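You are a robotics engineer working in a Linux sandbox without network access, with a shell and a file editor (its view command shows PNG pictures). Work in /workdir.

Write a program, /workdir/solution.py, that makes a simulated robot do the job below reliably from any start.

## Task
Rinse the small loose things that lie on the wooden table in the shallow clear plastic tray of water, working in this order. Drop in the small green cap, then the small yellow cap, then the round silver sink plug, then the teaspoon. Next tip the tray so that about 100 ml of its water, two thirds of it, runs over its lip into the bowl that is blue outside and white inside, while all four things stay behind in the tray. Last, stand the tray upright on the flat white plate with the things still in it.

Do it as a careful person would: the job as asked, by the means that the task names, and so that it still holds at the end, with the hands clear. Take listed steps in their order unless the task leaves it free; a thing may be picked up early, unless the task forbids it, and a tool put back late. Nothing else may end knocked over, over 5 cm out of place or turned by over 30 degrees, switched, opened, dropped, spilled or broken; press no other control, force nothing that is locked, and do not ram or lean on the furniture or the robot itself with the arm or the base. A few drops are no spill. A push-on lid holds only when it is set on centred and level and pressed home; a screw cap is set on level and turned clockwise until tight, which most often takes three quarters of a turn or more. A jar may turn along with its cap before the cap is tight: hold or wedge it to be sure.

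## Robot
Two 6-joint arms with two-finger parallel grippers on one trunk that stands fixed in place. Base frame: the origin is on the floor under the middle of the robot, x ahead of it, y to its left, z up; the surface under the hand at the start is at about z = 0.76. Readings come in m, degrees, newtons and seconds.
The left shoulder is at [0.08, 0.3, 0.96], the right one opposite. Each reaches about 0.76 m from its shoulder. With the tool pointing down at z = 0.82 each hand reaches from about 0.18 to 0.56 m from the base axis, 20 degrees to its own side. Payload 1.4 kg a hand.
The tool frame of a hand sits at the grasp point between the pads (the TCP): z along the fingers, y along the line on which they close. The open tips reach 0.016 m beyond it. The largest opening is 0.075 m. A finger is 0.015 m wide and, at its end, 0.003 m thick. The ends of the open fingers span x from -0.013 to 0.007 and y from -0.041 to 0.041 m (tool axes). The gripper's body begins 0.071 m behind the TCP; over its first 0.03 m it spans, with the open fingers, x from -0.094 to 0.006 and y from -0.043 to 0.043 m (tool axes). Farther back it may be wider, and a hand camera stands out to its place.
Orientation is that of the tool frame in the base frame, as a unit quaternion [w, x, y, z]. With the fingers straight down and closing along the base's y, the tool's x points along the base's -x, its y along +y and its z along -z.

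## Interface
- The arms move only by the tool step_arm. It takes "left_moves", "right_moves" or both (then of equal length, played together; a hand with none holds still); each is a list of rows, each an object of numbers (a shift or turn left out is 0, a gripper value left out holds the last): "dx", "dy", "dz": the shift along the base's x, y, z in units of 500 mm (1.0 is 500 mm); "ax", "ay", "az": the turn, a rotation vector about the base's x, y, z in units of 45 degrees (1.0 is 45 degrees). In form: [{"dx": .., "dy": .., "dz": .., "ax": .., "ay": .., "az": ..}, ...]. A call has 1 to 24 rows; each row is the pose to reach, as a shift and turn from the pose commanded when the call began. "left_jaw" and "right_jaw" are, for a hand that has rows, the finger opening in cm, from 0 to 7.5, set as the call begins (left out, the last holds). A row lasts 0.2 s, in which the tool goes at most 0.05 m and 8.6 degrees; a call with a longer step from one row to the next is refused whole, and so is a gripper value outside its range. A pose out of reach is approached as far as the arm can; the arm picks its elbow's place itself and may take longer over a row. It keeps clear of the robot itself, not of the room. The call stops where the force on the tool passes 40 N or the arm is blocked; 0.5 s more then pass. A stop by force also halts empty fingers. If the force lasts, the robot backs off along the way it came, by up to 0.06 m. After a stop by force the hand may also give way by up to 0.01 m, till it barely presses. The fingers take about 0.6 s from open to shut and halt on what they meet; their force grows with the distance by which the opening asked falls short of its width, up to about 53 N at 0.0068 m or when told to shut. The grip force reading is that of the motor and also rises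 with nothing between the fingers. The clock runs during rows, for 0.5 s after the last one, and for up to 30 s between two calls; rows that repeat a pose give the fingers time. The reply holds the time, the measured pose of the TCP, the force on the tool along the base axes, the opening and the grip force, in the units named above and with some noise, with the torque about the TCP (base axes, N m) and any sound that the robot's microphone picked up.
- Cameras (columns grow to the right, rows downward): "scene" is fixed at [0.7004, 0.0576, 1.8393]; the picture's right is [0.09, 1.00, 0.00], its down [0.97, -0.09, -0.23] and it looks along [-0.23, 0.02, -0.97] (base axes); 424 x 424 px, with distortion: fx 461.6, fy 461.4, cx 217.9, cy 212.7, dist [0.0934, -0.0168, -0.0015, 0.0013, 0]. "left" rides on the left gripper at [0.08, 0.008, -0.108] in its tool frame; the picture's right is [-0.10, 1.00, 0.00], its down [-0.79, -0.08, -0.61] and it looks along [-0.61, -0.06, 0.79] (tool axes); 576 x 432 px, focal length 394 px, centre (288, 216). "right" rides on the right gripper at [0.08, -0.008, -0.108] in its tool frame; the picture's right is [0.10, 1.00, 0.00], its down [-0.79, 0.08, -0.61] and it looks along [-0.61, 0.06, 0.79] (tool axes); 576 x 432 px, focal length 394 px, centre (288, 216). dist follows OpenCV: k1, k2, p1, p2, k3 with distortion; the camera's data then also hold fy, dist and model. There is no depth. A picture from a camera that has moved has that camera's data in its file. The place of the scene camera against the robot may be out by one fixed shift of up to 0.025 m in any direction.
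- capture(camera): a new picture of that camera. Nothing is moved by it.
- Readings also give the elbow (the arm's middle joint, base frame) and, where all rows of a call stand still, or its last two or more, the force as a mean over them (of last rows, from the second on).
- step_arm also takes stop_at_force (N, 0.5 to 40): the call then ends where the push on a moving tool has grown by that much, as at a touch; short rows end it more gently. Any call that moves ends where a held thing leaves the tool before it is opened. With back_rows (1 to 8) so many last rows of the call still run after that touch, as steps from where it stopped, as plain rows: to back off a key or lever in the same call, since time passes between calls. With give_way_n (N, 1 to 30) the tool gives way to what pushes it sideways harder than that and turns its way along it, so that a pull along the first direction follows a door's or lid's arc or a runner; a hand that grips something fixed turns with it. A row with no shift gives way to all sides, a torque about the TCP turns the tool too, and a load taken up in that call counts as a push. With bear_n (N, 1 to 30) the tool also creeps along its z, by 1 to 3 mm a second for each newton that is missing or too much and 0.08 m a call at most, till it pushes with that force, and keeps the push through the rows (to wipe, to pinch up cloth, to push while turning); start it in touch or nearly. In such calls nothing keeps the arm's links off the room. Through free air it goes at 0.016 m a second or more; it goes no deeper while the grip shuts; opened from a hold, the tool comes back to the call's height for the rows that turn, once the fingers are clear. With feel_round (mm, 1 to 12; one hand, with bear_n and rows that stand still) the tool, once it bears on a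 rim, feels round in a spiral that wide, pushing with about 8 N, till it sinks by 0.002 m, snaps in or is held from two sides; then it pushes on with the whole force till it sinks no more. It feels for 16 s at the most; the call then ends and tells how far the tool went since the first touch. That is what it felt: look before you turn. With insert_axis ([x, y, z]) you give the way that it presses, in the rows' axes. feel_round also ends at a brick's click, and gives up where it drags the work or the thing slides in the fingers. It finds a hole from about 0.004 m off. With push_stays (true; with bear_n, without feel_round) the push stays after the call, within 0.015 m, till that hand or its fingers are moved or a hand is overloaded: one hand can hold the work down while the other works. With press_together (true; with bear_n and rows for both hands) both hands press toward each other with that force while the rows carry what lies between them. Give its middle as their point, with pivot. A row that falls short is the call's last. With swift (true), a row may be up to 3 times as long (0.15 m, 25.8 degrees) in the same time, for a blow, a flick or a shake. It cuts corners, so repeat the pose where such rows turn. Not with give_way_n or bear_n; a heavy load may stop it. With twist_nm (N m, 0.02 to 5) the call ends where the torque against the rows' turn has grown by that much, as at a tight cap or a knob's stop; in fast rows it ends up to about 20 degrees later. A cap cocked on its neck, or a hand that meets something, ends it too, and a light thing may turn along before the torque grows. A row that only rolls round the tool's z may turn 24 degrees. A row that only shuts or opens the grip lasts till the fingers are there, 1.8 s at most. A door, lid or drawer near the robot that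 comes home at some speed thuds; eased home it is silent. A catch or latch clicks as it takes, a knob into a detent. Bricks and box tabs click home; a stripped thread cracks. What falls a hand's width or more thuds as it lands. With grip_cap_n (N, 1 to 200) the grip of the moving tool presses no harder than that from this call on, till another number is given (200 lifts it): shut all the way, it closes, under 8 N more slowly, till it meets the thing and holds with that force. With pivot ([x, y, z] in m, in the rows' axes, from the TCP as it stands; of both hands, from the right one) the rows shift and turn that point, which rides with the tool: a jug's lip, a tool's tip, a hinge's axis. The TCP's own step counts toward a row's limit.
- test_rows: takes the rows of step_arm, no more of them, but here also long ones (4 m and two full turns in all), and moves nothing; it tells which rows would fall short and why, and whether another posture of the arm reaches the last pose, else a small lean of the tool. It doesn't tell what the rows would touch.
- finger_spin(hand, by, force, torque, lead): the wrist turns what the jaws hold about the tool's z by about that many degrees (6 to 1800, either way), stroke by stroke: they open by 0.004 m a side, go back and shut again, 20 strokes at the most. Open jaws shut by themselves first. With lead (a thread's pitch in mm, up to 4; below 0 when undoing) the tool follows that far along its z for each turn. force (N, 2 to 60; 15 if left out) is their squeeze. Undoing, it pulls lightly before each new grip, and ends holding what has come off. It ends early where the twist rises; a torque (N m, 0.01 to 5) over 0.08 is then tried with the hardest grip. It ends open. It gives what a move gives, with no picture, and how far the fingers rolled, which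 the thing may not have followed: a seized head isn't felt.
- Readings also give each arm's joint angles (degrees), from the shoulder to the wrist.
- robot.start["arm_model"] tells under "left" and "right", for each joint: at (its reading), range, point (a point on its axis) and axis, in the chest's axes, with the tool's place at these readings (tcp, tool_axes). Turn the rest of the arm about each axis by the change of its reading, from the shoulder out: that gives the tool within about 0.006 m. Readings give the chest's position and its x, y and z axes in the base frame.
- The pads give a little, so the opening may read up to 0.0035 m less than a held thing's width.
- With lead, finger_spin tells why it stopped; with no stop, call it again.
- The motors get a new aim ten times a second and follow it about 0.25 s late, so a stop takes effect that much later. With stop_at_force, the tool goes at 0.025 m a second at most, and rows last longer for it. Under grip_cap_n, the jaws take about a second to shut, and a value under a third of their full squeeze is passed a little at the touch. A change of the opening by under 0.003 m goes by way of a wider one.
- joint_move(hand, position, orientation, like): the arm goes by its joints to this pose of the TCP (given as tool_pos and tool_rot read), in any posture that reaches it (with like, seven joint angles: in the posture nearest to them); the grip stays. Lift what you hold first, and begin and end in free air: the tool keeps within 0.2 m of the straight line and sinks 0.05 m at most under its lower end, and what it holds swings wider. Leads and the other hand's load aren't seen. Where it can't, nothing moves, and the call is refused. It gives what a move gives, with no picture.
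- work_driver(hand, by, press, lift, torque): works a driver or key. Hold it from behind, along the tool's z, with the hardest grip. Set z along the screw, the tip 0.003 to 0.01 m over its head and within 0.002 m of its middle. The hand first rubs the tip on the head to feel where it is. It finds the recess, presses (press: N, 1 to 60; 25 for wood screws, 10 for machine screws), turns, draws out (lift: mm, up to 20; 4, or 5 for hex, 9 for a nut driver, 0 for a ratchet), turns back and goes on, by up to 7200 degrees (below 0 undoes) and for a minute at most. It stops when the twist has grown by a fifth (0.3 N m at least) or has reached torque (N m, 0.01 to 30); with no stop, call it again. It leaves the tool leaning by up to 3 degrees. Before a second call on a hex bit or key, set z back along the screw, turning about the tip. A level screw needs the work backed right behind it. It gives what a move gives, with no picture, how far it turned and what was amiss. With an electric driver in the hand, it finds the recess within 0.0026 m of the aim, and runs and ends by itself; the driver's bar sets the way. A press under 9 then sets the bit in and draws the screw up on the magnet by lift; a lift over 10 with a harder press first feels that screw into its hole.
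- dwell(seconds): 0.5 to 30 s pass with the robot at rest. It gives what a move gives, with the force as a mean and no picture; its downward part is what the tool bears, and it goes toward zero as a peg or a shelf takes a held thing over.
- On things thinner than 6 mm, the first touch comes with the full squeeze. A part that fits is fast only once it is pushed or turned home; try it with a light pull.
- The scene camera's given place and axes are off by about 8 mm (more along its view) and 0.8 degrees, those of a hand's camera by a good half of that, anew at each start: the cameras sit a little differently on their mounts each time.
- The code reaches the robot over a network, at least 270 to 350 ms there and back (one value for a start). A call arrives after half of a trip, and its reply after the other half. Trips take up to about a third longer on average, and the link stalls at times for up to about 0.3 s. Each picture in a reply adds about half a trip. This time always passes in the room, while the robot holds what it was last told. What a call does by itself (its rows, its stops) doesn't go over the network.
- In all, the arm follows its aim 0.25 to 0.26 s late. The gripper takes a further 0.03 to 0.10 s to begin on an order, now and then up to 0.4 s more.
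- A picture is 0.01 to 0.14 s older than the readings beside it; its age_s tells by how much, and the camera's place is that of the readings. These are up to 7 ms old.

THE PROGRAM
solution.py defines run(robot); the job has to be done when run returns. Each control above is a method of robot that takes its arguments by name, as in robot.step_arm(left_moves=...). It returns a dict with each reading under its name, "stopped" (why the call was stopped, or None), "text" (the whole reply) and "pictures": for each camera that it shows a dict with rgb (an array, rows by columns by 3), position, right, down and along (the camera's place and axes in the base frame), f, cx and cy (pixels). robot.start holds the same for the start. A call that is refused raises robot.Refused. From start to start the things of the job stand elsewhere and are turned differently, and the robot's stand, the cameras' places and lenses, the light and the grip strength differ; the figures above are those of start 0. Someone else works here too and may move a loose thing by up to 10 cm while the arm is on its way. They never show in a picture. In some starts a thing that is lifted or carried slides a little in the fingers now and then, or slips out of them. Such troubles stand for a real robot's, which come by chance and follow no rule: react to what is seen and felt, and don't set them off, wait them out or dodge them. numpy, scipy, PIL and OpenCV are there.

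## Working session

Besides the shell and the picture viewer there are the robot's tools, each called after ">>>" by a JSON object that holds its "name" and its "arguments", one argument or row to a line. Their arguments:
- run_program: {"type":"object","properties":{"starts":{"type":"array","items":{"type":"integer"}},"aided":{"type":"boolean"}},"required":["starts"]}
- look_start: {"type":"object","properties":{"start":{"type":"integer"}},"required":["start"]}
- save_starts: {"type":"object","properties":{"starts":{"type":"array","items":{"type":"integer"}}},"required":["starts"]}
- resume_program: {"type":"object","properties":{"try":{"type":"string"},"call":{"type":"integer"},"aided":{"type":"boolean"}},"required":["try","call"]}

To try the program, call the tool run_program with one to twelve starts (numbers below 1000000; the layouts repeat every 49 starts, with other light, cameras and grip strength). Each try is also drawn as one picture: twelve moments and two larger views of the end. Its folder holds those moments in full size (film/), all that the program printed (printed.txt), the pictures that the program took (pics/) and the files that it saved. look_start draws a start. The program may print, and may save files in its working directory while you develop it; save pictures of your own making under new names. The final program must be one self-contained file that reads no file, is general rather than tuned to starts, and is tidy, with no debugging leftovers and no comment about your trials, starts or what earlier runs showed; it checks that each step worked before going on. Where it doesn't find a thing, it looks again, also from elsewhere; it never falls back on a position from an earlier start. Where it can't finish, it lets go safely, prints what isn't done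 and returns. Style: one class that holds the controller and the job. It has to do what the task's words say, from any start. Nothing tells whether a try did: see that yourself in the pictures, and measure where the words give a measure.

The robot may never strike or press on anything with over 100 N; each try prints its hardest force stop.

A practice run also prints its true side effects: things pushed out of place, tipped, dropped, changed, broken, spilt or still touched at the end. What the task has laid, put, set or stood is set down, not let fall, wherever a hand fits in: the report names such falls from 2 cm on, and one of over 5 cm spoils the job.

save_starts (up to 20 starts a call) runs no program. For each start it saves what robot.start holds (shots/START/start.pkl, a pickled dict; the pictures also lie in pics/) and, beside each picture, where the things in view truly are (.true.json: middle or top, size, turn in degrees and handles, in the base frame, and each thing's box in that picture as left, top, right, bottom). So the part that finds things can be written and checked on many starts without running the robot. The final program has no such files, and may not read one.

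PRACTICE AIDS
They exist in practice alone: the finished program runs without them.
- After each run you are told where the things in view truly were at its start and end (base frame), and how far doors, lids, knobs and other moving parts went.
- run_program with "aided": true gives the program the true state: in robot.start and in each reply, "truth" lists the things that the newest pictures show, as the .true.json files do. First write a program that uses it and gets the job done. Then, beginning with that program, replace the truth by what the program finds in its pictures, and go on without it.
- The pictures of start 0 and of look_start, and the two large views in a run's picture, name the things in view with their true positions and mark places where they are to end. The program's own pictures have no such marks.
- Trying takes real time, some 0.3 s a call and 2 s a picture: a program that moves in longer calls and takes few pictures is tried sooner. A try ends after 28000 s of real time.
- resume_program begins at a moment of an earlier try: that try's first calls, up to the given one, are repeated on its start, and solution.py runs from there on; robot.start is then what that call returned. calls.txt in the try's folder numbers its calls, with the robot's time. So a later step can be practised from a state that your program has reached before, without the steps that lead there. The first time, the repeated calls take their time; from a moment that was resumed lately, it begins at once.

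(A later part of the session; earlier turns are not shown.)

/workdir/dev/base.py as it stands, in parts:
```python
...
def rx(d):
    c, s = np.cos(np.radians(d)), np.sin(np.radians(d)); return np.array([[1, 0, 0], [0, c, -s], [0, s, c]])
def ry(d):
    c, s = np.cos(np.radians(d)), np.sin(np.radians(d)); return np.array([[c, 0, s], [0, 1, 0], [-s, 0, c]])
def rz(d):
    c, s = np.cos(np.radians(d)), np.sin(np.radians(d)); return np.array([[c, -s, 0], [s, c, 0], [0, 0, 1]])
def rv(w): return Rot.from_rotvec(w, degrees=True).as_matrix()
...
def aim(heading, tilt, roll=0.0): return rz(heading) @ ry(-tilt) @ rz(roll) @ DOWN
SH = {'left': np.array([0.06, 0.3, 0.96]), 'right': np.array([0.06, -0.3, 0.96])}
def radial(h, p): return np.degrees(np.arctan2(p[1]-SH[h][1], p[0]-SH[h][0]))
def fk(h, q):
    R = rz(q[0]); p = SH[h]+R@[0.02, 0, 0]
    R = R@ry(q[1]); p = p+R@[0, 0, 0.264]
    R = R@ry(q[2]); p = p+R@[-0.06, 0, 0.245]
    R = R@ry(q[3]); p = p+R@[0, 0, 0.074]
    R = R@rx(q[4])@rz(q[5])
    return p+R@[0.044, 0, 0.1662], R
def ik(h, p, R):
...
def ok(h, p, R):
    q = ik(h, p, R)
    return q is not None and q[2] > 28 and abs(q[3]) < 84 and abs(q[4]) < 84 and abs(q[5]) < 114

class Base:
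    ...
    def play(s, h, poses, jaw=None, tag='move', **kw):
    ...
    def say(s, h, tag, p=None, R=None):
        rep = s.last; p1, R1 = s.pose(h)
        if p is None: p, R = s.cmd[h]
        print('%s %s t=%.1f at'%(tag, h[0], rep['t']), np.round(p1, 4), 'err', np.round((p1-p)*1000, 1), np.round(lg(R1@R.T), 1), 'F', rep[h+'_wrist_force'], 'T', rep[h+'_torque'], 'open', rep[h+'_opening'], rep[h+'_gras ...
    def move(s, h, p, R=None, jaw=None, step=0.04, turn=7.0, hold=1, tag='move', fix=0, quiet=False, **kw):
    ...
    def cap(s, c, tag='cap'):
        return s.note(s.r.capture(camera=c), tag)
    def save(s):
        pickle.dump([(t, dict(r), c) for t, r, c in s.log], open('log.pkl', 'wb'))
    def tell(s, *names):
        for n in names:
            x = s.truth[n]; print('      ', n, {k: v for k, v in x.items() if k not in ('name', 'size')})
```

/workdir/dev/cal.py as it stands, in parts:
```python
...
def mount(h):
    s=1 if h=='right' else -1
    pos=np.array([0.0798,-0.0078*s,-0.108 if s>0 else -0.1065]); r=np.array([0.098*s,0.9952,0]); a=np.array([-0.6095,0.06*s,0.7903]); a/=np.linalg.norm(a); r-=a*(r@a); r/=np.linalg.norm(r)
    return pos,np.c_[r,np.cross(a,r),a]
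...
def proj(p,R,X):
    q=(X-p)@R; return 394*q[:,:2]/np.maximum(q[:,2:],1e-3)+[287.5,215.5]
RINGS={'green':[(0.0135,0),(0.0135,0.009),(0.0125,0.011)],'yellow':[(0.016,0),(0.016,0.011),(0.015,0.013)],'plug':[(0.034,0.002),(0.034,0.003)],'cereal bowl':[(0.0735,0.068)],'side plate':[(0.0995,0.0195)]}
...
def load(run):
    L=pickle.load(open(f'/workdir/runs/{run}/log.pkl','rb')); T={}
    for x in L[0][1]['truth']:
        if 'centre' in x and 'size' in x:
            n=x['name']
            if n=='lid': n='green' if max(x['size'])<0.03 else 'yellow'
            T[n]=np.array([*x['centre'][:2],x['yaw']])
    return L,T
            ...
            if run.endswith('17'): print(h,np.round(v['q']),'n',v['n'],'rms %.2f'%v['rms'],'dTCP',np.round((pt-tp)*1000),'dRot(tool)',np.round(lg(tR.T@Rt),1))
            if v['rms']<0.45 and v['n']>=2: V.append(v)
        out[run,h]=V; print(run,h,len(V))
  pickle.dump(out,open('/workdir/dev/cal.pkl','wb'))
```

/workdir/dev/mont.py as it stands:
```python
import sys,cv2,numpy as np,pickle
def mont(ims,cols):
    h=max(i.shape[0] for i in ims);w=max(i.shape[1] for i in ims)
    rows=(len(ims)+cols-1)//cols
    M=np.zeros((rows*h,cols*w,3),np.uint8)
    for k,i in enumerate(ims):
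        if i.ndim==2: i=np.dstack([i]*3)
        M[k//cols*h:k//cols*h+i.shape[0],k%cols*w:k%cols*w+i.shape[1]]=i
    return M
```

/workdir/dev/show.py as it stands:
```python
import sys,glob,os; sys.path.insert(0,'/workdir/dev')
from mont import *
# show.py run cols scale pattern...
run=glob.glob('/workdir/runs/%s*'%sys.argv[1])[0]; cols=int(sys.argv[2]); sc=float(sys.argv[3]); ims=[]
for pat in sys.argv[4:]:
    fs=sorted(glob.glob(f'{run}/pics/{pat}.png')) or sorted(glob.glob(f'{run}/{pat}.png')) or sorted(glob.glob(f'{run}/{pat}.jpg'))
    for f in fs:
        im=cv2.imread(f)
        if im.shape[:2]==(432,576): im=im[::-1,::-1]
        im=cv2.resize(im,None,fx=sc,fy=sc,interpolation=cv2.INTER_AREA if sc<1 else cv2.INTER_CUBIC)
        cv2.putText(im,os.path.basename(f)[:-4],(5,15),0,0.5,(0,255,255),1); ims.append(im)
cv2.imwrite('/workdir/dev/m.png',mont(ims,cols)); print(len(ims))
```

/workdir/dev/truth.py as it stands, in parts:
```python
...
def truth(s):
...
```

```bash
cd /workdir; sed -i "s/if v\['rms'\]<0.45 and v\['n'\]>=2/if v['rms']<0.6 and v['n']>=3/" dev/cal.py; python3 dev/cal.py | grep ^004; cat > dev/cal2.py <<'E'
from cal import *
np.set_printoptions(linewidth=200,suppress=True)
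D=pickle.load(open('/workdir/dev/cal.pkl','rb'))
keys=list(D); runs=sorted({k[0] for k in keys}); names=list(RINGS); TT={r:load(r)[1] for r in runs}
def grav(h,q):
    R=rz(q[0]); p=SH[h]+R@[0.02,0,0]; J=[(p,np.array([0,0,1.])),(p,R[:,1])]; M=[]
    R=R@ry(q[1]); M.append((1,1.47,p+R@[0,0,0.13])); p=p+R@[0,0,0.264]; J.append((p,R[:,1]))
    R=R@ry(q[2]); M.append((2,0.98,p+R@[-0.054,0,0.12])); p=p+R@[-0.06,0,0.245]; J.append((p,R[:,1]))
    R=R@ry(q[3]); M.append((3,0.47,p+R@[0,0,0.054])); p=p+R@[0,0,0.074]; J.append((p,R[:,0]))
    R=R@rx(q[4])@rz(q[5]); J.append((p,R[:,2])); M.append((4,0.4,p+R@[0,0,0.01])); M.append((5,0.55,p+R@[0.005,0,0.085]))
    return np.array([sum(np.cross(c-J[i][0],[0,0,-9.81*m])@J[i][1] for k,m,c in M if k>=i) for i in range(6)])
for k in keys:
    for v in D[k]:
        v['tau']=grav(k[1],v['q']); m=v['good']|True
        v['oi']=np.array([names.index(n) for n in v['ID']]); c=np.array([[*TT[k[0]][n][:2],0] for n in v['ID']]); d=(v['X']-c)*[1,1,0]; v['rad']=d/np.linalg.norm(d,axis=1)[:,None]
def model(h,v,a,g):
    q=v['q']+a[:6]+g[:6]*v['tau']+g[6:12]*np.tanh(v['tau']/0.1)
    p,R=fk(h,q); p=SH[h]+rv([a[15],a[16],0])@(p-SH[h])+a[12:15]/1000; R=rv([a[15],a[16],0])@R
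    mp,mR=mount(h); return p+R@(mp+a[6:9]/1000),R@rv(a[9:12])@mR
def fit(sig,gs):
  def res(x,split=False):
    g=x[:12]; sh=x[12:22].reshape(5,2)/1000; ob=x[22:62].reshape(4,5,2)/1000; A=x[62:].reshape(8,17); out=[]
    for k,a in zip(keys,A):
        for v in D[k]:
            p,R=model(k[1],v,a,g); X=v['X']+v['rad']*sh[v['oi'],:1]+np.c_[ob[runs.index(k[0])][v['oi']],sh[v['oi'],1]]; v['X2']=X; v['m']=(p,R)
            out.append(((proj(p,R,X)-v['U'])*v['N']).sum(1)*0.3)
    if split: return out
    return np.concatenate(out+[g/gs,x[12:22]/1,x[22:62]/0.4,(A/sig).ravel()])
  x=np.zeros(62+8*17)
  for it in range(4):
    r=res(x); J=np.array([(res(x+e*1e-3)-r)/1e-3 for e in np.eye(len(x))]).T; w=1/(1+(r/0.5)**2) if it else np.ones(len(r)); w[-len(x):]=1
    x-=np.linalg.solve(J.T@(J*w[:,None]),J.T@(r*w))
  print('median px',np.median(abs(np.concatenate(res(x,True))))/0.3,'g',np.round(x[:12],2)); print('shape',dict(zip(names,np.round(x[12:22].reshape(5,2),1).tolist())))
  for k,a in zip(keys,x[62:].reshape(8,17)): print(k[0][4:],k[1][0],np.round(a[:6],1),np.round(a[6:9],1),np.round(a[9:12],1),np.round(a[12:],1))
  E=[]
  for k in keys:
    for v in D[k]:
        p,R=v['m']; mp,mR=mount(k[1])
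        o=least_squares(lambda y:np.r_[((proj(p+y[:3]/1000,R@rv(y[3:]),v['X2'])-v['U'])*v['N']).sum(1),y[:3]/2,y[3:]/1],np.zeros(6),loss='cauchy',f_scale=0.7)
        E.append([*(o.x[:3]-1000*(R@rv(o.x[3:])-R)@mR.T@mp),*(mR@o.x[3:]),np.median(abs(o.fun))])
  print('per view TCP mm / tool deg / px',np.round(np.sqrt(np.mean(np.square(E),0)),2))
fit(np.r_[[3]*6,[4]*3,[0.6]*3,[1e-3]*5],np.full(12,1e-3))
fit(np.r_[[3]*6,[4]*3,[0.6]*3,[1e-3]*5],np.r_[1e-3,1,1,1,1,1,1e-3,.3,.3,.3,.3,.3])
fit(np.r_[[3]*6,[6]*3,[2]*3,[8]*3,1,1],np.r_[1e-3,1,1,1,1,1,1e-3,.3,.3,.3,.3,.3])
E
cd dev; time python3 cal2.py
```

```text
004_start0 right 16
004_start0 left 14
004_start6 right 16
004_start6 left 16
004_start17 right 16
004_start17 left 15
004_start30 right 16
004_start30 left 14
median px 0.7455121160098346 g [ 0.  0. -0. -0. -0.  0.  0.  0. -0. -0. -0.  0.]
shape {'green': [-0.8, -2.5], 'yellow': [-0.5, -1.4], 'plug': [-0.5, 0.5], 'cereal bowl': [-0.1, -1.4], 'side plate': [-0.1, -3.6]}
start0 r [ 1.1 -0.4  1.4 -4.2 -0.1 -4.2] [ 3.   2.5 -8.4] [ 0.3 -0.  -0.3] [-0. -0. -0.  0.  0.]
start0 l [ 1.4  1.1 -1.   2.9  0.2 -1. ] [-6.4 -1.8 -3.3] [-0.1  0.9  0. ] [ 0. -0.  0.  0. -0.]
start6 r [ 0.2  0.4 -0.3 -0.8  0.3 -1.2] [-3.5 -0.4 -3.4] [ 0.5 -0.2 -0. ] [-0.  0.  0. -0. -0.]
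start6 l [-0.1 -0.1  0.3 -2.3  0.1 -1.6] [ 1.9  0.8 -4.8] [-0.3 -1.2 -0.1] [-0.  0.  0. -0. -0.]
start17 r [-1.4  1.1 -0.8  0.2 -3.5  1.8] [-2.3  7.2 -2.6] [ 0.  -0.2 -0.3] [ 0. -0.  0. -0. -0.]
start17 l [ 0.8  1.1 -0.5  0.3  1.9  1.9] [-4.7  3.9 -2.9] [ 0.1 -0.7 -0.1] [ 0. -0.  0.  0. -0.]
start30 r [-0.9  0.3  0.4 -2.1 -2.2  5.6] [  9.2   1.2 -15.8] [-0.2 -0.3  0.1] [-0. -0. -0. -0.  0.]
start30 l [0.3 0.3 0.  0.5 0.2 1.1] [ 3.5  3.1 -6.4] [-0.4 -0.5 -0.1] [ 0. -0.  0.  0. -0.]
per view TCP mm / tool deg / px [2.48 1.91 1.83 0.49 0.37 0.25 0.25]
median px 0.6886155675898855 g [ 0.    0.07  0.12  0.1  -0.41  0.73  0.    0.05 -0.    0.05  0.14  0.66]
shape {'green': [-0.8, -1.6], 'yellow': [-0.5, -0.9], 'plug': [-0.5, 1.2], 'cereal bowl': [0.0, -0.5], 'side plate': [0.2, -2.1]}
start0 r [ 0.9 -1.8  1.7 -4.7 -0.3 -4.4] [ 1.4  2.1 -5.5] [ 0.2  0.1 -0.3] [-0. -0. -0.  0.  0.]
start0 l [ 1.5 -0.  -1.2  2.9  0.2 -1. ] [-8.7 -2.4 -1.9] [-0.2  1.2  0.1] [ 0. -0.  0.  0. -0.]
start6 r [ 0.1 -0.7 -0.4 -1.   0.2 -1.3] [-4.3 -0.6 -2.1] [ 0.5 -0.2 -0. ] [ 0.  0.  0.  0. -0.]
start6 l [-0.2 -1.3  0.4 -2.7 -0.1 -1.6] [-0.   1.  -3.7] [-0.2 -1.  -0.1] [-0.  0.  0. -0. -0.]
start17 r [-1.5 -0.2 -0.6 -0.2 -3.6  1.7] [-3.5  6.7 -0.1] [ 0.  -0.1 -0.2] [ 0. -0.  0. -0. -0.]
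start17 l [ 0.8 -0.3 -0.4  0.2  1.8  1.9] [-7.2  3.9 -1.9] [ 0.1 -0.4 -0.1] [ 0. -0. -0. -0. -0.]
start30 r [-0.9 -0.7  0.4 -2.3 -2.3  5.6] [  8.6   1.4 -14.4] [-0.2 -0.3  0.1] [-0. -0. -0. -0.  0.]
start30 l [ 0.3 -1.  -0.   0.3  0.2  1.1] [ 2.2  3.3 -4.9] [-0.3 -0.4 -0.1] [ 0. -0.  0.  0. -0.]
per view TCP mm / tool deg / px [2.58 2.   1.84 0.5  0.37 0.23 0.24]
median px 0.3911035125155622 g [ 0.    0.07  0.04  0.21 -0.12  0.46  0.   -0.01  0.06  0.03  0.24  0.42]
shape {'green': [-0.8, -0.5], 'yellow': [-0.6, -0.3], 'plug': [-0.4, 1.5], 'cereal bowl': [0.2, -0.4], 'side plate': [0.5, -0.6]}
start0 r [-0.7 -0.9  1.3 -5.1 -0.8 -4. ] [ 1.2 -1.2  0.7] [ 0.3  0.3 -1.5] [-16.9   8.    5.9  -0.4  -0.5]
start0 l [ 0.4 -0.2  0.2  3.6 -0.1 -1.4] [-0.1 -2.  -5.3] [-0.3 -0.3 -0.2] [16.9 -2.1 -1.9 -0.  -0.6]
start6 r [-0.2 -0.2  0.7 -1.9  0.1 -1.3] [-4.8 -1.7 -0.5] [ 0.4 -0.1 -0.1] [-3.   3.1  2.4 -0.  -0.9]
start6 l [ 0.3 -0.3  1.  -3.6 -0.1 -0.8] [-4.5  0.9  2.6] [-0.1 -0.5 -0.6] [-11.2  -1.2   4.7  -0.2  -1.1]
start17 r [-0.9 -0.4  0.7 -0.8 -3.6  2.3] [-1.8  6.   3.3] [-0.1 -0.3 -0.4] [ 0.2 -3.   0.8 -0.6 -0.9]
start17 l [ 0.8 -0.1  0.4  0.2  1.9  1.7] [-4.5  2.9 -1.1] [-0.  -0.7 -0. ] [ 3.6 -2.3  0.2 -0.1 -0.7]
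start30 r [-0.9 -1.1  0.8 -2.5 -2.6  4.8] [ 6.4  4.3 -7.2] [ 0.1 -0.1  1. ] [-6.5 -4.4  4.1 -0.1 -0.1]
start30 l [ 0.1 -0.5  1.2 -0.2  0.1  1. ] [ 5.   3.2 -6. ] [-0.2 -0.5 -0.2] [ 3.6 -2.4  1.8 -0.  -1. ]
per view TCP mm / tool deg / px [0.68 0.91 1.31 0.27 0.09 0.13 0.22]
real	1m47.265s
user	1m22.322s
sys	0m1.344s
```

```bash
cd /workdir; cat > dev/calbase.py <<'E'
import sys
CAL6 = {'right': ([-0.2,-0.2,0.7,-1.9,0.1,-1.3], [-3,3.1,2.4,0,-0.9]), 'left': ([0.3,-0.3,1.0,-3.6,-0.1,-0.8], [-11.2,-1.2,4.7,-0.2,-1.1])}
def toread(h, p, R):
    dq, a = CAL6[h]; B = rv([a[3], a[4], 0])
    q = ik(h, SH[h]+B.T@(np.array(p)-np.array(a[:3])/1000-SH[h]), B.T@R)
    return fk(h, q-dq-[0, 0.5, 0.3, 0.15, 0, 0])
def totrue(h, p, R):
    dq, a = CAL6[h]; B = rv([a[3], a[4], 0])
    p, R = fk(h, ik(h, p, R)+dq+[0, 0.5, 0.3, 0.15, 0, 0])
    return SH[h]+B@(p-SH[h])+np.array(a[:3])/1000, B@R
class B2(Base):
    def __init__(s, robot):
        sys.stdout = open('out.txt', 'w', buffering=1); Base.__init__(s, robot)
    def go(s, h, p, R, tip=(0, 0, 0), **kw): return s.move(h, *toread(h, np.array(p)-R@tip, R), **kw)
    def jaw(s, h, w, n=5, **kw):
        s.play(h, [s.cmd[h]]*n, w, **kw); s.say(h, 'jaw')
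E
cat > dev/exp3.py <<'E'
def run(robot):
    b = B2(robot); h = 'right'; TIP = (0.002, 0, 0.012); up = np.array([0, 0, 1.])
    try:
        T = {k: np.array(v['centre']) for k, v in b.truth.items()}
        tray = T['food box']; ty = b.truth['food box']['yaw']; u = rz(ty)[:, 0]
        b.go('left', [0.50, 0.16, 0.93], aim(-80, 10))
        for n, du, z, tilt, zd, t2 in (('green', 0.04, 0.767, 22, 0.785, 30), ('yellow', 0.008, 0.767, 15, 0.785, 25), ('plug', -0.035, 0.780, 15, 0.795, 15)):
            p = np.array([*T[n][:2], z]); R = aim(radial(h, p), tilt)
            b.go(h, p+0.1*up, R, TIP, jaw=0.055); b.go(h, p+0.03*up, R, TIP, fix=1); b.cap(h)
            b.go(h, p, R, TIP, step=0.01, fix=2); b.cap(h)
            b.jaw(h, 0.0, grip_cap_n=20); b.cap(h); b.tell(n)
            b.go(h, p+0.1*up, R, TIP, step=0.02); b.tell(n)
            p = np.array([*(tray+u*du)[:2], zd]); R = aim(ty+10, t2)
            b.go(h, p+0.08*up, R, TIP, fix=1); b.cap(h); b.tell(n)
            b.go(h, p, R, TIP, step=0.01, fix=1); b.cap('left'); b.tell(n, 'food box')
            b.jaw(h, b.last[h+'_opening']+0.012); b.tell(n)
            b.go(h, p+0.09*up, R, TIP, step=0.02); b.tell(n, 'food box'); b.cap('left')
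        n = 'teaspoon'; sp = b.truth[n]
        p = np.array(sp['handles'][0]); p[2] = 0.768; p[1] -= 0.012
        R = ry(-20)@aim(90, 20)
        b.go(h, [0.54, -0.1, 0.88], aim(50, 25), TIP, jaw=0.03)
        b.go(h, p+0.05*up, R, TIP, fix=1); b.cap(h)
        b.go(h, p, R, TIP, step=0.01, fix=2); b.cap(h)
        b.jaw(h, 0.0, grip_cap_n=30); b.cap(h); b.tell(n)
        b.go(h, p+0.06*up, R, TIP, step=0.02); b.tell(n); b.cap(h)
        b.go(h, [0.54, -0.1, 0.88], aim(50, 25), TIP)
        p = np.array([*tray[:2], 0.803]); R = aim(ty, 22)
        b.go(h, p+0.06*up, R, TIP, fix=1); b.cap(h); b.cap('left'); b.tell(n)
        p[:2] += tray[:2]-b.truth[n]['centre'][:2]
        b.go(h, p+0.05*up, R, TIP, fix=1); b.tell(n)
        b.go(h, p, R, TIP, step=0.01, fix=1); b.cap('left'); b.tell(n, 'food box')
        b.jaw(h, 0.025); b.tell(n)
        b.go(h, p+0.07*up, R, TIP, step=0.02); b.tell('green', 'yellow', 'plug', n, 'food box'); b.cap('left')
        b.go(h, [0.35, -0.25, 0.92], aim(0, 10), jaw=0.075); b.cap('scene')
    finally:
        b.save()
E
cat dev/base.py dev/calbase.py dev/exp3.py > solution.py; python3 -c "
from solution import *
for R,p in ((ry(-20)@aim(90,20),[0.628,-0.165,0.83]),(aim(-11,22),[0.535,0.011,0.875]),(aim(-1,15),[0.5,0.018,0.89]),(aim(-1,30),[0.574,0.004,0.88])): print(ik('right',p-R@[0.002,0,0.012],R))
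print(ik('left',[0.50, 0.16, 0.93], aim(-80, 10)))"
```

```text
[ 13.0655801   56.19024764  56.02306208  43.93600172 -15.10030485
 -77.28920105]
None
None
None
[-19.21755814  46.77755791  49.17916548  79.12395334   8.7170727
  60.40727229]
```

```bash
cd /workdir; python3 - <<'E'
s=open('dev/exp3.py').read()
s=s.replace("(('green', 0.04, 0.767, 22, 0.785, 30), ('yellow', 0.008, 0.767, 15, 0.785, 25), ('plug', -0.035, 0.780, 15, 0.795, 15))","(('green', 0.04, 0.767, 30, 0.785, 38), ('yellow', 0.008, 0.767, 25, 0.785, 33), ('plug', -0.035, 0.780, 28, 0.795, 28))")
s=s.replace("R = aim(ty+10, t2)","R = aim(ty+30, t2)")
s=s.replace("R = ry(-20)@aim(90, 20)","R = ry(-20)@aim(90, 32)").replace("R = aim(ty, 22)","R = rz(ty)@rx(15)@aim(0, 35)").replace("aim(50, 25)","aim(50, 33)")
open('dev/exp3.py','w').write(s)
E
cat > dev/dry.py <<'E'
import sys,pickle,json,os; sys.path.insert(0,'/workdir')
import solution as S, numpy as np
from scipy.spatial.transform import Rotation as Rot
class Fake:
    def __init__(s,st):
        s.start=dict(st); s.cur=dict(st)
    def step_arm(s,**k):
        for h in('left','right'):
            if h+'_moves' in k:
                p=np.array(s.cur[h+'_tool_pos']); q=s.cur[h+'_tool_rot']; R=Rot.from_quat([*q[1:],q[0]]).as_matrix()
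                for r in k[h+'_moves']:
                    p1=p+0.5*np.array([r['dx'],r['dy'],r['dz']]); R1=S.rv(45*np.array([r['ax'],r['ay'],r['az']]))@R
                    if not S.ok(h,p1,R1): print('BAD',h,np.round(p1,3),S.ik(h,p1,R1),file=sys.stderr)
                q=Rot.from_matrix(R1).as_quat(); s.cur={**s.cur,h+'_tool_pos':p1,h+'_tool_rot':[q[3],*q[:3]]}
        return s.cur
    def capture(s,camera): return {'pictures':{}}
    def dwell(s,seconds): return s.cur
if sys.argv[1].isdigit():
    st=pickle.load(open(f'/workdir/shots/{sys.argv[1]}/start.pkl','rb')); st['truth']=json.load(open(f'/workdir/shots/{sys.argv[1]}/pics/000_scene.true.json'))['things']
else:
    st=[r for t,r,_ in pickle.load(open(f'/workdir/runs/{sys.argv[1]}/log.pkl','rb')) if 't' in r][-1]
os.chdir('/tmp'); S.run(Fake(st))
E
cat dev/base.py dev/calbase.py dev/exp3.py > solution.py; python3 dev/dry.py 6
```

```text
BAD left [0.501 0.162 0.924] [-18.89639664  51.48791653  42.21604669  84.5263805    9.0306071
  61.82131222]
BAD left [0.501 0.162 0.924] [-18.89639664  51.48791653  42.21604669  84.5263805    9.0306071
  61.82131222]
BAD right [0.434 0.189 0.862] [55.84861153 75.03939658 15.74494116 62.26923214 25.5096922  66.41032609]
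BAD right [0.434 0.189 0.862] [55.84861153 75.03939658 15.74494116 62.26923214 25.5096922  66.41032609]
BAD right [0.434 0.189 0.862] [55.84861153 75.03939658 15.74494116 62.26923214 25.5096922  66.41032609]
BAD right [0.434 0.189 0.862] [55.84861153 75.03939658 15.74494116 62.26923214 25.5096922  66.41032609]
BAD right [0.434 0.189 0.856] [55.85666643 72.57072331 22.13142    58.35485479 25.51339832 66.41825698]
BAD right [0.434 0.189 0.847] [55.86843276 71.42568897 26.43671913 55.19959904 25.51881137 66.42984301]
Traceback (most recent call last):
  File "/workdir/dev/dry.py", line 22, in <module>
    os.chdir('/tmp'); S.run(Fake(st))
                      ~~~~~^^^^^^^^^^
  File "/workdir/solution.py", line 142, in run
    b.go(h, p+0.07*up, R, TIP, step=0.02); b.tell('green', 'yellow', 'plug', n, 'food box'); b.cap('left')
    ~~~~^^^^^^^^^^^^^^^^^^^^^^^^^^^^^^^^^
  File "/workdir/solution.py", line 107, in go
    def go(s, h, p, R, tip=(0, 0, 0), **kw): return s.move(h, *toread(h, np.array(p)-R@tip, R), **kw)
                                                               ~~~~~~^^^^^^^^^^^^^^^^^^^^^^^^^
  File "/workdir/solution.py", line 99, in toread
    return fk(h, q-dq-[0, 0.5, 0.3, 0.15, 0, 0])
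                 ~^~~
TypeError: unsupported operand type(s) for -: 'NoneType' and 'list'
```

>>> {"name": "run_program", "arguments": {
  "starts": [6],
  "aided": true
}}

```text
start 6: the program ran to its end; ended at 140 s after 88 calls; force stops 0; side effects: none; picture: runs/005_start6/film.png
truly, at the start (base frame, m): lid middle [0.57, -0.11, 0.765], turned -180.0 degrees; food box top [0.535, 0.011, 0.764], turned -11.0 degrees; lid middle [0.47, -0.11, 0.766], turned -180.0 degrees; plug middle [0.518, -0.288, 0.773], turned -53.0 degrees; teaspoon middle [0.628, -0.172, 0.767], turned -90.0 degrees; food box middle [0.535, 0.011, 0.79], turned -11.0 degrees; cereal bowl middle [0.476, 0.233, 0.794], turned 171.0 degrees; side plate middle [0.68, 0.23, 0.77], turned -180.0 degrees; rice cake pack middle [0.7, -0.2, 0.784], turned -175.0 degrees; film tail middle [0.69, -0.088, 0.771], turned to -0.0 degrees (shut 0.0, open -110.0); cucumber middle [0.67, 0.555, 0.783], turned -88.0 degrees; carrot middle [0.72, -0.47, 0.778], turned -80.0 degrees; ginger root middle [0.71, 0.05, 0.774], turned -110.0 degrees
truly, at the end (base frame, m): food box top [0.527, 0.01, 0.764], turned -10.0 degrees; plug middle [0.505, 0.023, 0.799], turned -15.0 degrees; teaspoon middle [0.523, 0.023, 0.801], turned 175.0 degrees; food box middle [0.527, 0.01, 0.79], turned -10.0 degrees; cereal bowl middle [0.476, 0.233, 0.794], turned 171.0 degrees; side plate middle [0.68, 0.23, 0.77], turned -180.0 degrees; ginger root middle [0.71, 0.05, 0.774], turned -110.0 degrees; film tail middle [0.69, -0.088, 0.771], turned to -0.0 degrees (shut 0.0, open -110.0); rice cake pack middle [0.7, -0.2, 0.784], turned -175.0 degrees; tomato middle [0.866, 0.144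, 0.785], turned -79.0 degrees; tomato middle [0.872, 0.066, 0.786], turned -34.0 degrees; tomato middle [0.884, -0.011, 0.785], turned 17.0 degrees
truly, parts that move: film tail turns from 0 (shut) to -110 (open) degrees: -0 at the start, -0 to -0 on the way, -0 at the end
```

```bash
cd /workdir; grep -v "^move" runs/005_start6/out.txt | sed -e "s/'//g; s/, handles.*//; s/ T \[[^]]*\]//; s/  */ /g" | cut -c1-150; python3 dev/show.py 005 5 0.6 '0[0-9][1-9]_*' '0[1-9]0_*'; python3 dev/show.py 005 5 0.6 '0*_*t'
```

```text
 fix r t=9.2 at [ 0.5657 -0.1116 0.8047] err [0.8 0.2 0.9] [ 0.2 -0.1 0. ] F [-1.8, 0.2, 1.6] open 0.055 0.1
 fix r t=13.8 at [ 0.5652 -0.1114 0.7747] err [0.3 0.2 1. ] [ 0.1 -0.2 -0. ] F [-3.1, -1.4, 2.5] open 0.055 0.1
jaw r t=17.8 at [ 0.5662 -0.1116 0.775 ] err [3.9 0.6 9.9] [ 0.6 -0.9 0. ] F [-1.1, -1.3, 1.4] open 0.0265 16.9
 green {centre: [0.57, -0.11, 0.766], yaw: -180.0, tilt: 0, foot_top_z: [0.76, 0.771]}
 green {centre: [0.565, -0.112, 0.852], yaw: -180.0, tilt: 1, foot_top_z: [0.846, 0.858]}
 fix r t=23.8 at [5.684e-01 2.000e-04 8.735e-01] err [ 1.2 -0.2 2.3] [ 0.2 -0.4 -0.1] F [-6.9, -4.3, 0.5] open 0.0265 16.7
 green {centre: [0.572, 0.004, 0.864], yaw: 179.0, tilt: 8, foot_top_z: [0.856, 0.872]}
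 fix r t=28.6 at [0.5713 0.0046 0.7965] err [4.1 3.5 5.5] [ 0.9 -1.4 0. ] F [2.1, 0.9, 2.5] open 0.0265 16.5
 green {centre: [0.576, 0.008, 0.788], yaw: 178.0, tilt: 9, foot_top_z: [0.779, 0.796]}
 food box {centre: [0.535, 0.011, 0.79], yaw: -12.0, tilt: 0, foot_top_z: [0.76, 0.821]}
jaw r t=31.1 at [0.5713 0.0048 0.7964] err [ 6. 5.1 14.1] [ 1.3 -1.8 -0. ] F [0.0, 1.0, 2.2] open 0.0384 0.0
 green {centre: [0.577, 0.005, 0.769], yaw: 178.0, tilt: 0, foot_top_z: [0.764, 0.775]}
 green {centre: [0.576, 0.002, 0.769], yaw: 177.0, tilt: 0, foot_top_z: [0.764, 0.775]}
 food box {centre: [0.536, 0.004, 0.79], yaw: -13.0, tilt: 0, foot_top_z: [0.76, 0.821]}
 fix r t=38.7 at [ 0.465 -0.1128 0.8034] err [-1.4 -0.9 -1.7] [-0.1 0.1 -0.2] F [0.8, 0.7, 0.2] open 0.0554 0.1
 fix r t=43.3 at [ 0.4666 -0.1115 0.775 ] err [0.2 0.2 0.1] [ 0.2 -0.3 0. ] F [0.1, 0.1, 2.3] open 0.0552 0.0
jaw r t=46.9 at [ 0.4677 -0.112 0.7749] err [3.5 2.3 7.2] [ 0.6 -1. -0.1] F [-3.1, -1.1, 2.2] open 0.0306 16.5
 yellow {centre: [0.47, -0.109, 0.767], yaw: 180.0, tilt: 0, foot_top_z: [0.76, 0.773]}
 yellow {centre: [0.464, -0.112, 0.858], yaw: 180.0, tilt: 1, foot_top_z: [0.851, 0.865]}
 fix r t=53.0 at [0.5372 0.007 0.8729] err [0.6 0.5 0.6] [ 0.2 -0.1 -0.2] F [-4.8, -4.8, -1.3] open 0.0306 16.6
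 yellow {centre: [0.54, 0.009, 0.864], yaw: 173.0, tilt: 8, foot_top_z: [0.854, 0.873]}
 fix r t=57.9 at [0.5369 0.0077 0.7919] err [ 0.3 0.4 -0.2] [ 0.2 -0.1 -0. ] F [-2.3, -2.0, 0.6] open 0.0306 16.7
 yellow {centre: [0.54, 0.009, 0.783], yaw: 173.0, tilt: 8, foot_top_z: [0.774, 0.792]}
 food box {centre: [0.536, 0.004, 0.79], yaw: -13.0, tilt: 0, foot_top_z: [0.76, 0.821]}
jaw r t=65.0 at [0.5376 0.0077 0.7921] err [2.7 1.8 8.8] [ 0.5 -0.9 -0. ] F [1.1, -0.2, 2.6] open 0.037 0.1
 yellow {centre: [0.54, 0.01, 0.771], yaw: 174.0, tilt: 1, foot_top_z: [0.764, 0.778]}
 yellow {centre: [0.538, 0.008, 0.77], yaw: 175.0, tilt: 0, foot_top_z: [0.764, 0.777]}
 food box {centre: [0.534, 0.001, 0.79], yaw: -12.0, tilt: 0, foot_top_z: [0.76, 0.821]}
 fix r t=73.4 at [ 0.5117 -0.2885 0.8127] err [-3.1 -0.2 -4.4] [-0. 0.8 -0.1] F [-4.3, 0.5, 0.1] open 0.0545 0.1
 fix r t=78.0 at [ 0.5143 -0.2885 0.7857] err [-0.5 -0.2 -1.2] [ 0.1 -0.1 -0. ] F [-2.3, 0.9, 1.4] open 0.0545 0.1
jaw r t=82.2 at [ 0.5137 -0.2881 0.7848] err [0.7 0.6 2.9] [ 0.1 -0.6 0.1] F [-3.8, -0.6, 0.5] open 0.02 19.3
 plug {centre: [0.518, -0.288, 0.774], yaw: -53.0, tilt: 0, foot_top_z: [0.76, 0.787]
 plug {centre: [0.514, -0.288, 0.865], yaw: -53.0, tilt: 1, foot_top_z: [0.851, 0.88]
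 fix r t=89.3 at [0.4955 0.0139 0.883 ] err [ 0.2 -0.7 -0.5] [-0. 0.3 -0.1] F [-4.9, -4.1, -1.5] open 0.02 19.0
 plug {centre: [0.5, 0.017, 0.869], yaw: -36.0, tilt: 0, foot_top_z: [0.855, 0.883]
 fix r t=94.1 at [0.5044 0.033 0.8301] err [ 9.1 17.5 26.9] [ 3.7 -3.1 0.6] F [-1.9, 0.9, 11.5] open 0.02 20.3
 plug {centre: [0.508, 0.041, 0.82], yaw: -31.0, tilt: 12, foot_top_z: [0.799, 0.841]
 food box {centre: [0.538, 0.02, 0.804], yaw: -12.0, tilt: 29, foot_top_z: [0.756, 0.852]}
jaw r t=96.6 at [0.5003 0.0156 0.8045] err [14.1 20. 30.6] [ 4.1 -4.6 0.5] F [-2.3, -0.6, 6.7] open 0.0315 0.0
 plug {centre: [0.511, 0.034, 0.8], yaw: -20.0, tilt: 58, foot_top_z: [0.763, 0.838]
 plug {centre: [0.503, 0.025, 0.8], yaw: -16.0, tilt: 58, foot_top_z: [0.762, 0.838]
 food box {centre: [0.527, 0.011, 0.79], yaw: -11.0, tilt: 0, foot_top_z: [0.76, 0.821]}
 fix r t=105.8 at [ 0.6224 -0.171 0.8224] err [ 0. -0.3 -0.6] [-0.1 0.1 -0.1] F [-8.6, -1.2, 0.8] open 0.0299 0.1
 fix r t=111.0 at [ 0.6238 -0.1687 0.7791] err [1.4 1.9 6.2] [ 0.4 -0.4 0.2] F [-0.3, -0.2, 4.0] open 0.0299 0.0
jaw r t=114.1 at [ 0.624 -0.169 0.7758] err [ 5.6 2.2 17.7] [ 0.6 -1.6 0.1] F [-5.0, 0.2, 2.5] open 0.0053 30.8
 teaspoon {centre: [0.628, -0.172, 0.767], yaw: -92.0, tilt: 11, foot_top_z: [0.757, 0.777]
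 teaspoon {centre: [0.62, -0.174, 0.812], yaw: -92.0, tilt: 9, foot_top_z: [0.803, 0.821]
 fix r t=124.2 at [0.5298 0.0086 0.8694] err [ 1. 0.4 -0.3] [-0.4 -0.1 -0. ] F [-4.7, -3.8, -0.8] open 0.0053 30.7
 teaspoon {centre: [0.527, 0.013, 0.859], yaw: 166.0, tilt: 25, foot_top_z: [0.845, 0.873]
 fix r t=127.7 at [0.5363 0.0042 0.858 ] err [-0.4 -2.1 -1.6] [-0.4 0.3 0.1] F [-4.8, -2.4, -0.4] open 0.0053 30.5
 teaspoon {centre: [0.532, 0.011, 0.847], yaw: 167.0, tilt: 25, foot_top_z: [0.833, 0.861]
 fix r t=131.1 at [0.5475 0.0138 0.8312] err [10.8 7. 21.8] [ 1.8 -3. -0.4] F [-3.8, -0.8, 7.9] open 0.0053 30.7
 teaspoon {centre: [0.545, 0.021, 0.822], yaw: 165.0, tilt: 28, foot_top_z: [0.803, 0.842]
 food box {centre: [0.528, 0.011, 0.79], yaw: -10.0, tilt: 0, foot_top_z: [0.76, 0.821]}
jaw r t=133.6 at [0.5345 0.0051 0.8009] err [ 6.7 3.5 15.4] [ 1.1 -2.4 -0.2] F [-2.1, -1.6, 2.1] open 0.0251 0.1
 teaspoon {centre: [0.524, 0.019, 0.802], yaw: 169.0, tilt: 25, foot_top_z: [0.77, 0.834]
 green {centre: [0.58, 0.011, 0.769], yaw: 168.0, tilt: 0, foot_top_z: [0.764, 0.775]}
 yellow {centre: [0.551, 0.015, 0.77], yaw: 178.0, tilt: 0, foot_top_z: [0.764, 0.777]}
 plug {centre: [0.504, 0.023, 0.799], yaw: -16.0, tilt: 56, foot_top_z: [0.757, 0.84]
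 teaspoon {centre: [0.523, 0.023, 0.802], yaw: 174.0, tilt: 18, foot_top_z: [0.775, 0.828]
 food box {centre: [0.527, 0.01, 0.79], yaw: -10.0, tilt: 0, foot_top_z: [0.76, 0.821]}
24
26
```

View /workdir/dev/m.png

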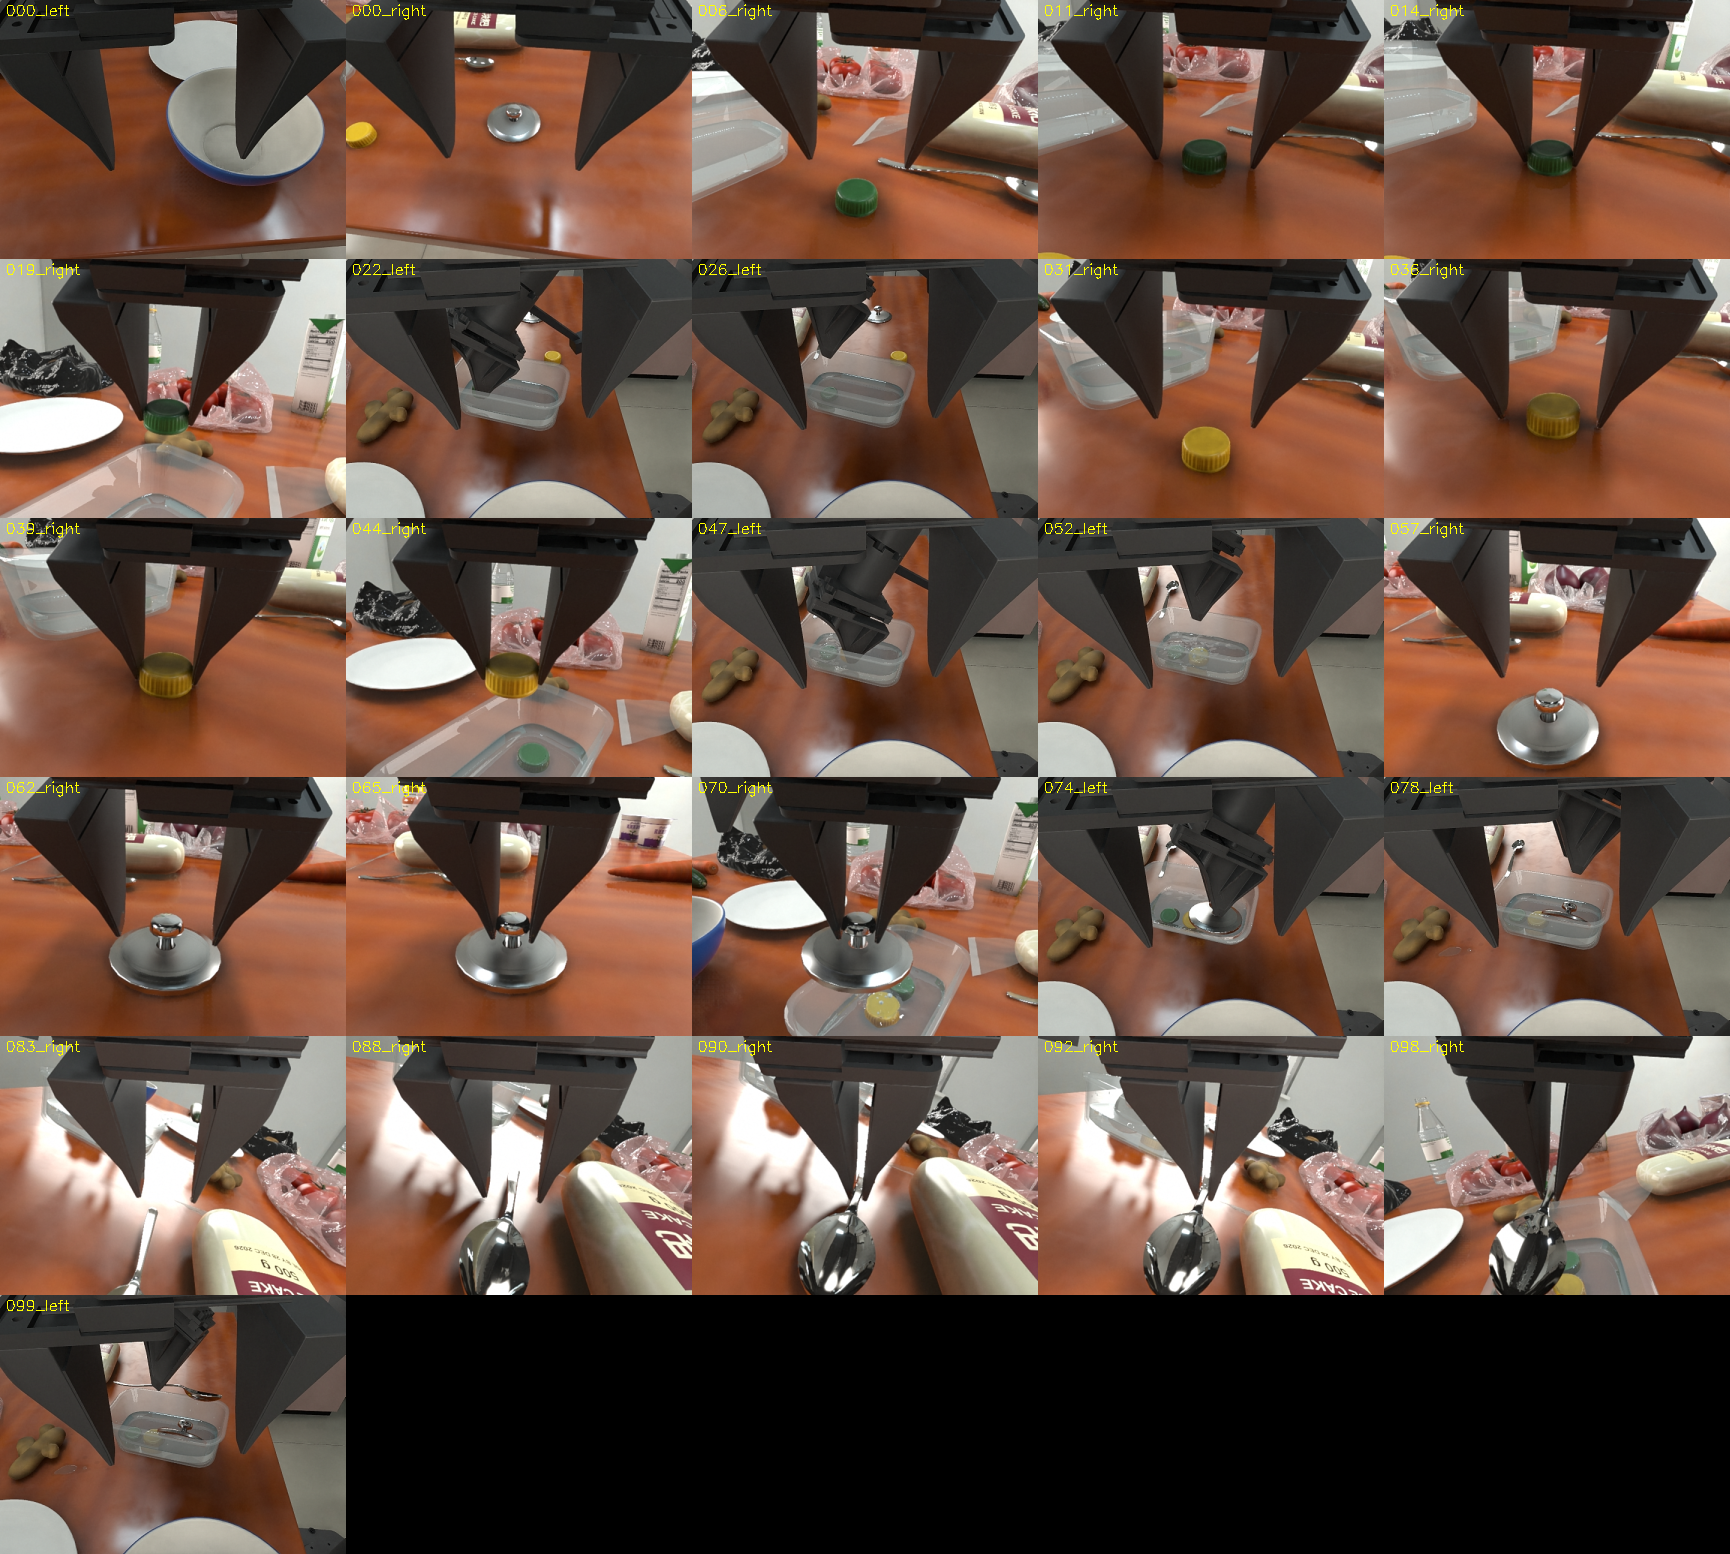

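```bash
cd /workdir; cat > dev/exp4.py <<'E'
def run(robot):
    b = B2(robot); h = 'right'; TIP = (0.002, 0, 0.012); up = np.array([0, 0, 1.])
    try:
        T = {k: np.array(v['centre']) for k, v in b.truth.items()}
        b.go(h, (0.42, -0.2, 1.05), aim(15, 35))
        b.go(h, (0.58, 0.03, 1.30), aim(32, 90), jaw=0.03); b.cap('scene')
        b.go(h, (0.58, 0.03, 1.33), aim(32, 90, 90)); b.cap('scene')
        b.go(h, (0.42, -0.2, 1.05), aim(15, 35))
        b.go('left', [0.50, 0.17, 0.93], aim(-80, 15))
        for n, du, z, tilt, zd, t2 in (('green', 0.035, 0.768, 30, 0.788, 38), ('yellow', 0.005, 0.768, 30, 0.788, 35), ('plug', -0.03, 0.779, 32, 0.80, 32)):
            p = np.array([*T[n][:2], z]); R = aim(radial(h, p), tilt)
            b.go(h, p+0.1*up, R, TIP, jaw=0.055); b.go(h, p+0.03*up, R, TIP)
            b.go(h, p, R, TIP, step=0.01, fix=1)
            b.jaw(h, 0.0, grip_cap_n=20); b.tell(n)
            b.go(h, p+0.1*up, R, TIP, step=0.02); b.tell(n)
            tray = np.array(b.truth['food box']['centre']); ty = b.truth['food box']['yaw']; u = rz(ty)[:, 0]
            p = np.array([*(tray+u*du)[:2], zd]); R = aim(ty+8, t2)
            b.go(h, p+0.06*up, R, TIP, fix=1); b.tell(n)
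            b.go(h, p, R, TIP, step=0.01); b.cap('left'); b.tell(n, 'food box')
            b.jaw(h, b.last[h+'_opening']+0.008); b.tell(n)
            b.go(h, p+0.07*up, R, TIP, step=0.02); b.tell(n, 'food box')
        n = 'teaspoon'; sp = b.truth[n]
        p = np.array(sp['handles'][0]); p[2] = 0.771; p[1] -= 0.012
        R = ry(-20)@aim(90, 32)
        b.go(h, [0.54, -0.1, 0.88], aim(50, 33), TIP, jaw=0.03)
        b.go(h, p+0.05*up, R, TIP, fix=1)
        b.go(h, p, R, TIP, step=0.01, fix=2)
        b.jaw(h, 0.0, grip_cap_n=30); b.tell(n)
        b.go(h, p+0.06*up, R, TIP, step=0.02); b.tell(n)
        b.go(h, [0.54, -0.1, 0.88], aim(50, 33), TIP)
        tray = np.array(b.truth['food box']['centre']); ty = b.truth['food box']['yaw']
        p = np.array([*tray[:2], 0.808])+0.007*u; R = rz(ty)@rx(15)@aim(0, 35)
        b.go(h, p+0.05*up, R, TIP, fix=1); b.tell(n)
        b.go(h, p, R, TIP, step=0.01); b.cap('left'); b.tell(n, 'food box')
        b.jaw(h, 0.02); b.tell(n)
        b.go(h, p+0.06*up, R, TIP, step=0.02); b.tell('green', 'yellow', 'plug', n, 'food box'); b.cap('left')
        b.go(h, [0.35, -0.25, 0.92], aim(0, 10), jaw=0.075); b.cap('scene')
    finally:
        b.save()
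E
cat dev/base.py dev/calbase.py dev/exp4.py > solution.py; python3 dev/dry.py 6
```

```text
Traceback (most recent call last):
  File "/workdir/dev/dry.py", line 22, in <module>
    os.chdir('/tmp'); S.run(Fake(st))
                      ~~~~~^^^^^^^^^^
  File "/workdir/solution.py", line 115, in run
    b.go(h, (0.58, 0.03, 1.30), aim(32, 90), jaw=0.03); b.cap('scene')
    ~~~~^^^^^^^^^^^^^^^^^^^^^^^^^^^^^^^^^^^^^^^^^^^^^^
  File "/workdir/solution.py", line 107, in go
    def go(s, h, p, R, tip=(0, 0, 0), **kw): return s.move(h, *toread(h, np.array(p)-R@tip, R), **kw)
                                                               ~~~~~~^^^^^^^^^^^^^^^^^^^^^^^^^
  File "/workdir/solution.py", line 99, in toread
    return fk(h, q-dq-[0, 0.5, 0.3, 0.15, 0, 0])
                 ~^~~
TypeError: unsupported operand type(s) for -: 'NoneType' and 'list'
```

>>> {"name": "run_program", "arguments": {
  "starts": [6],
  "aided": true
}}

```text
start 6: the program crashed; ended at 2 s after 1 calls; force stops 0; side effects: none; picture: runs/006_start6/film.png
truly, at the start (base frame, m): lid middle [0.57, -0.11, 0.765], turned -180.0 degrees; food box top [0.535, 0.011, 0.764], turned -11.0 degrees; lid middle [0.47, -0.11, 0.766], turned -180.0 degrees; plug middle [0.518, -0.288, 0.773], turned -53.0 degrees; teaspoon middle [0.628, -0.172, 0.767], turned -90.0 degrees; food box middle [0.535, 0.011, 0.79], turned -11.0 degrees; cereal bowl middle [0.476, 0.233, 0.794], turned 171.0 degrees; side plate middle [0.68, 0.23, 0.77], turned -180.0 degrees; rice cake pack middle [0.7, -0.2, 0.784], turned -175.0 degrees; film tail middle [0.69, -0.088, 0.771], turned to -0.0 degrees (shut 0.0, open -110.0); cucumber middle [0.67, 0.555, 0.783], turned -88.0 degrees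; carrot middle [0.72, -0.47, 0.778], turned -80.0 degrees; ginger root middle [0.71, 0.05, 0.774], turned -110.0 degrees
truly, at the end (base frame, m): lid middle [0.57, -0.11, 0.765], turned -180.0 degrees; food box top [0.535, 0.011, 0.764], turned -11.0 degrees; lid middle [0.47, -0.11, 0.766], turned -180.0 degrees; plug middle [0.518, -0.288, 0.773], turned -53.0 degrees; teaspoon middle [0.628, -0.172, 0.767], turned -90.0 degrees; food box middle [0.535, 0.011, 0.79], turned -11.0 degrees; cereal bowl middle [0.476, 0.233, 0.794], turned 171.0 degrees; side plate middle [0.68, 0.23, 0.77], turned -180.0 degrees; rice cake pack middle [0.7, -0.2, 0.784], turned -175.0 degrees; cucumber middle [0.67, 0.555, 0.783], turned -88.0 degrees; film tail middle [0.69, -0.088, 0.771], turned to -0.0 degrees (shut 0.0, open -110.0); ginger root middle [0.71, 0.05, 0.774], turned -110.0 degrees
truly, parts that move: film tail turns from 0 (shut) to -110 (open) degrees: -0 at the start, -0 to -0 on the way, -0 at the end
Traceback (most recent call last):
  File "solution.py", line 115, in run
    b.go(h, (0.58, 0.03, 1.30), aim(32, 90), jaw=0.03); b.cap('scene')
    ~~~~^^^^^^^^^^^^^^^^^^^^^^^^^^^^^^^^^^^^^^^^^^^^^^
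  File "solution.py", line 107, in go
    def go(s, h, p, R, tip=(0, 0, 0), **kw): return s.move(h, *toread(h, np.array(p)-R@tip, R), **kw)
                                                               ~~~~~~^^^^^^^^^^^^^^^^^^^^^^^^^
  File "solution.py", line 99, in toread
    return fk(h, q-dq-[0, 0.5, 0.3, 0.15, 0, 0])
                 ~^~~
TypeError: unsupported operand type(s) for -: 'NoneType' and 'list'
```

```bash
cd /workdir; sed -i 's/(0.58, 0.03, 1.30)/(0.56, -0.02, 1.28)/; s/(0.58, 0.03, 1.33)/(0.56, -0.02, 1.32)/' dev/exp4.py; cat dev/base.py dev/calbase.py dev/exp4.py > solution.py; python3 dev/dry.py 6
```

```text
(no output)
```

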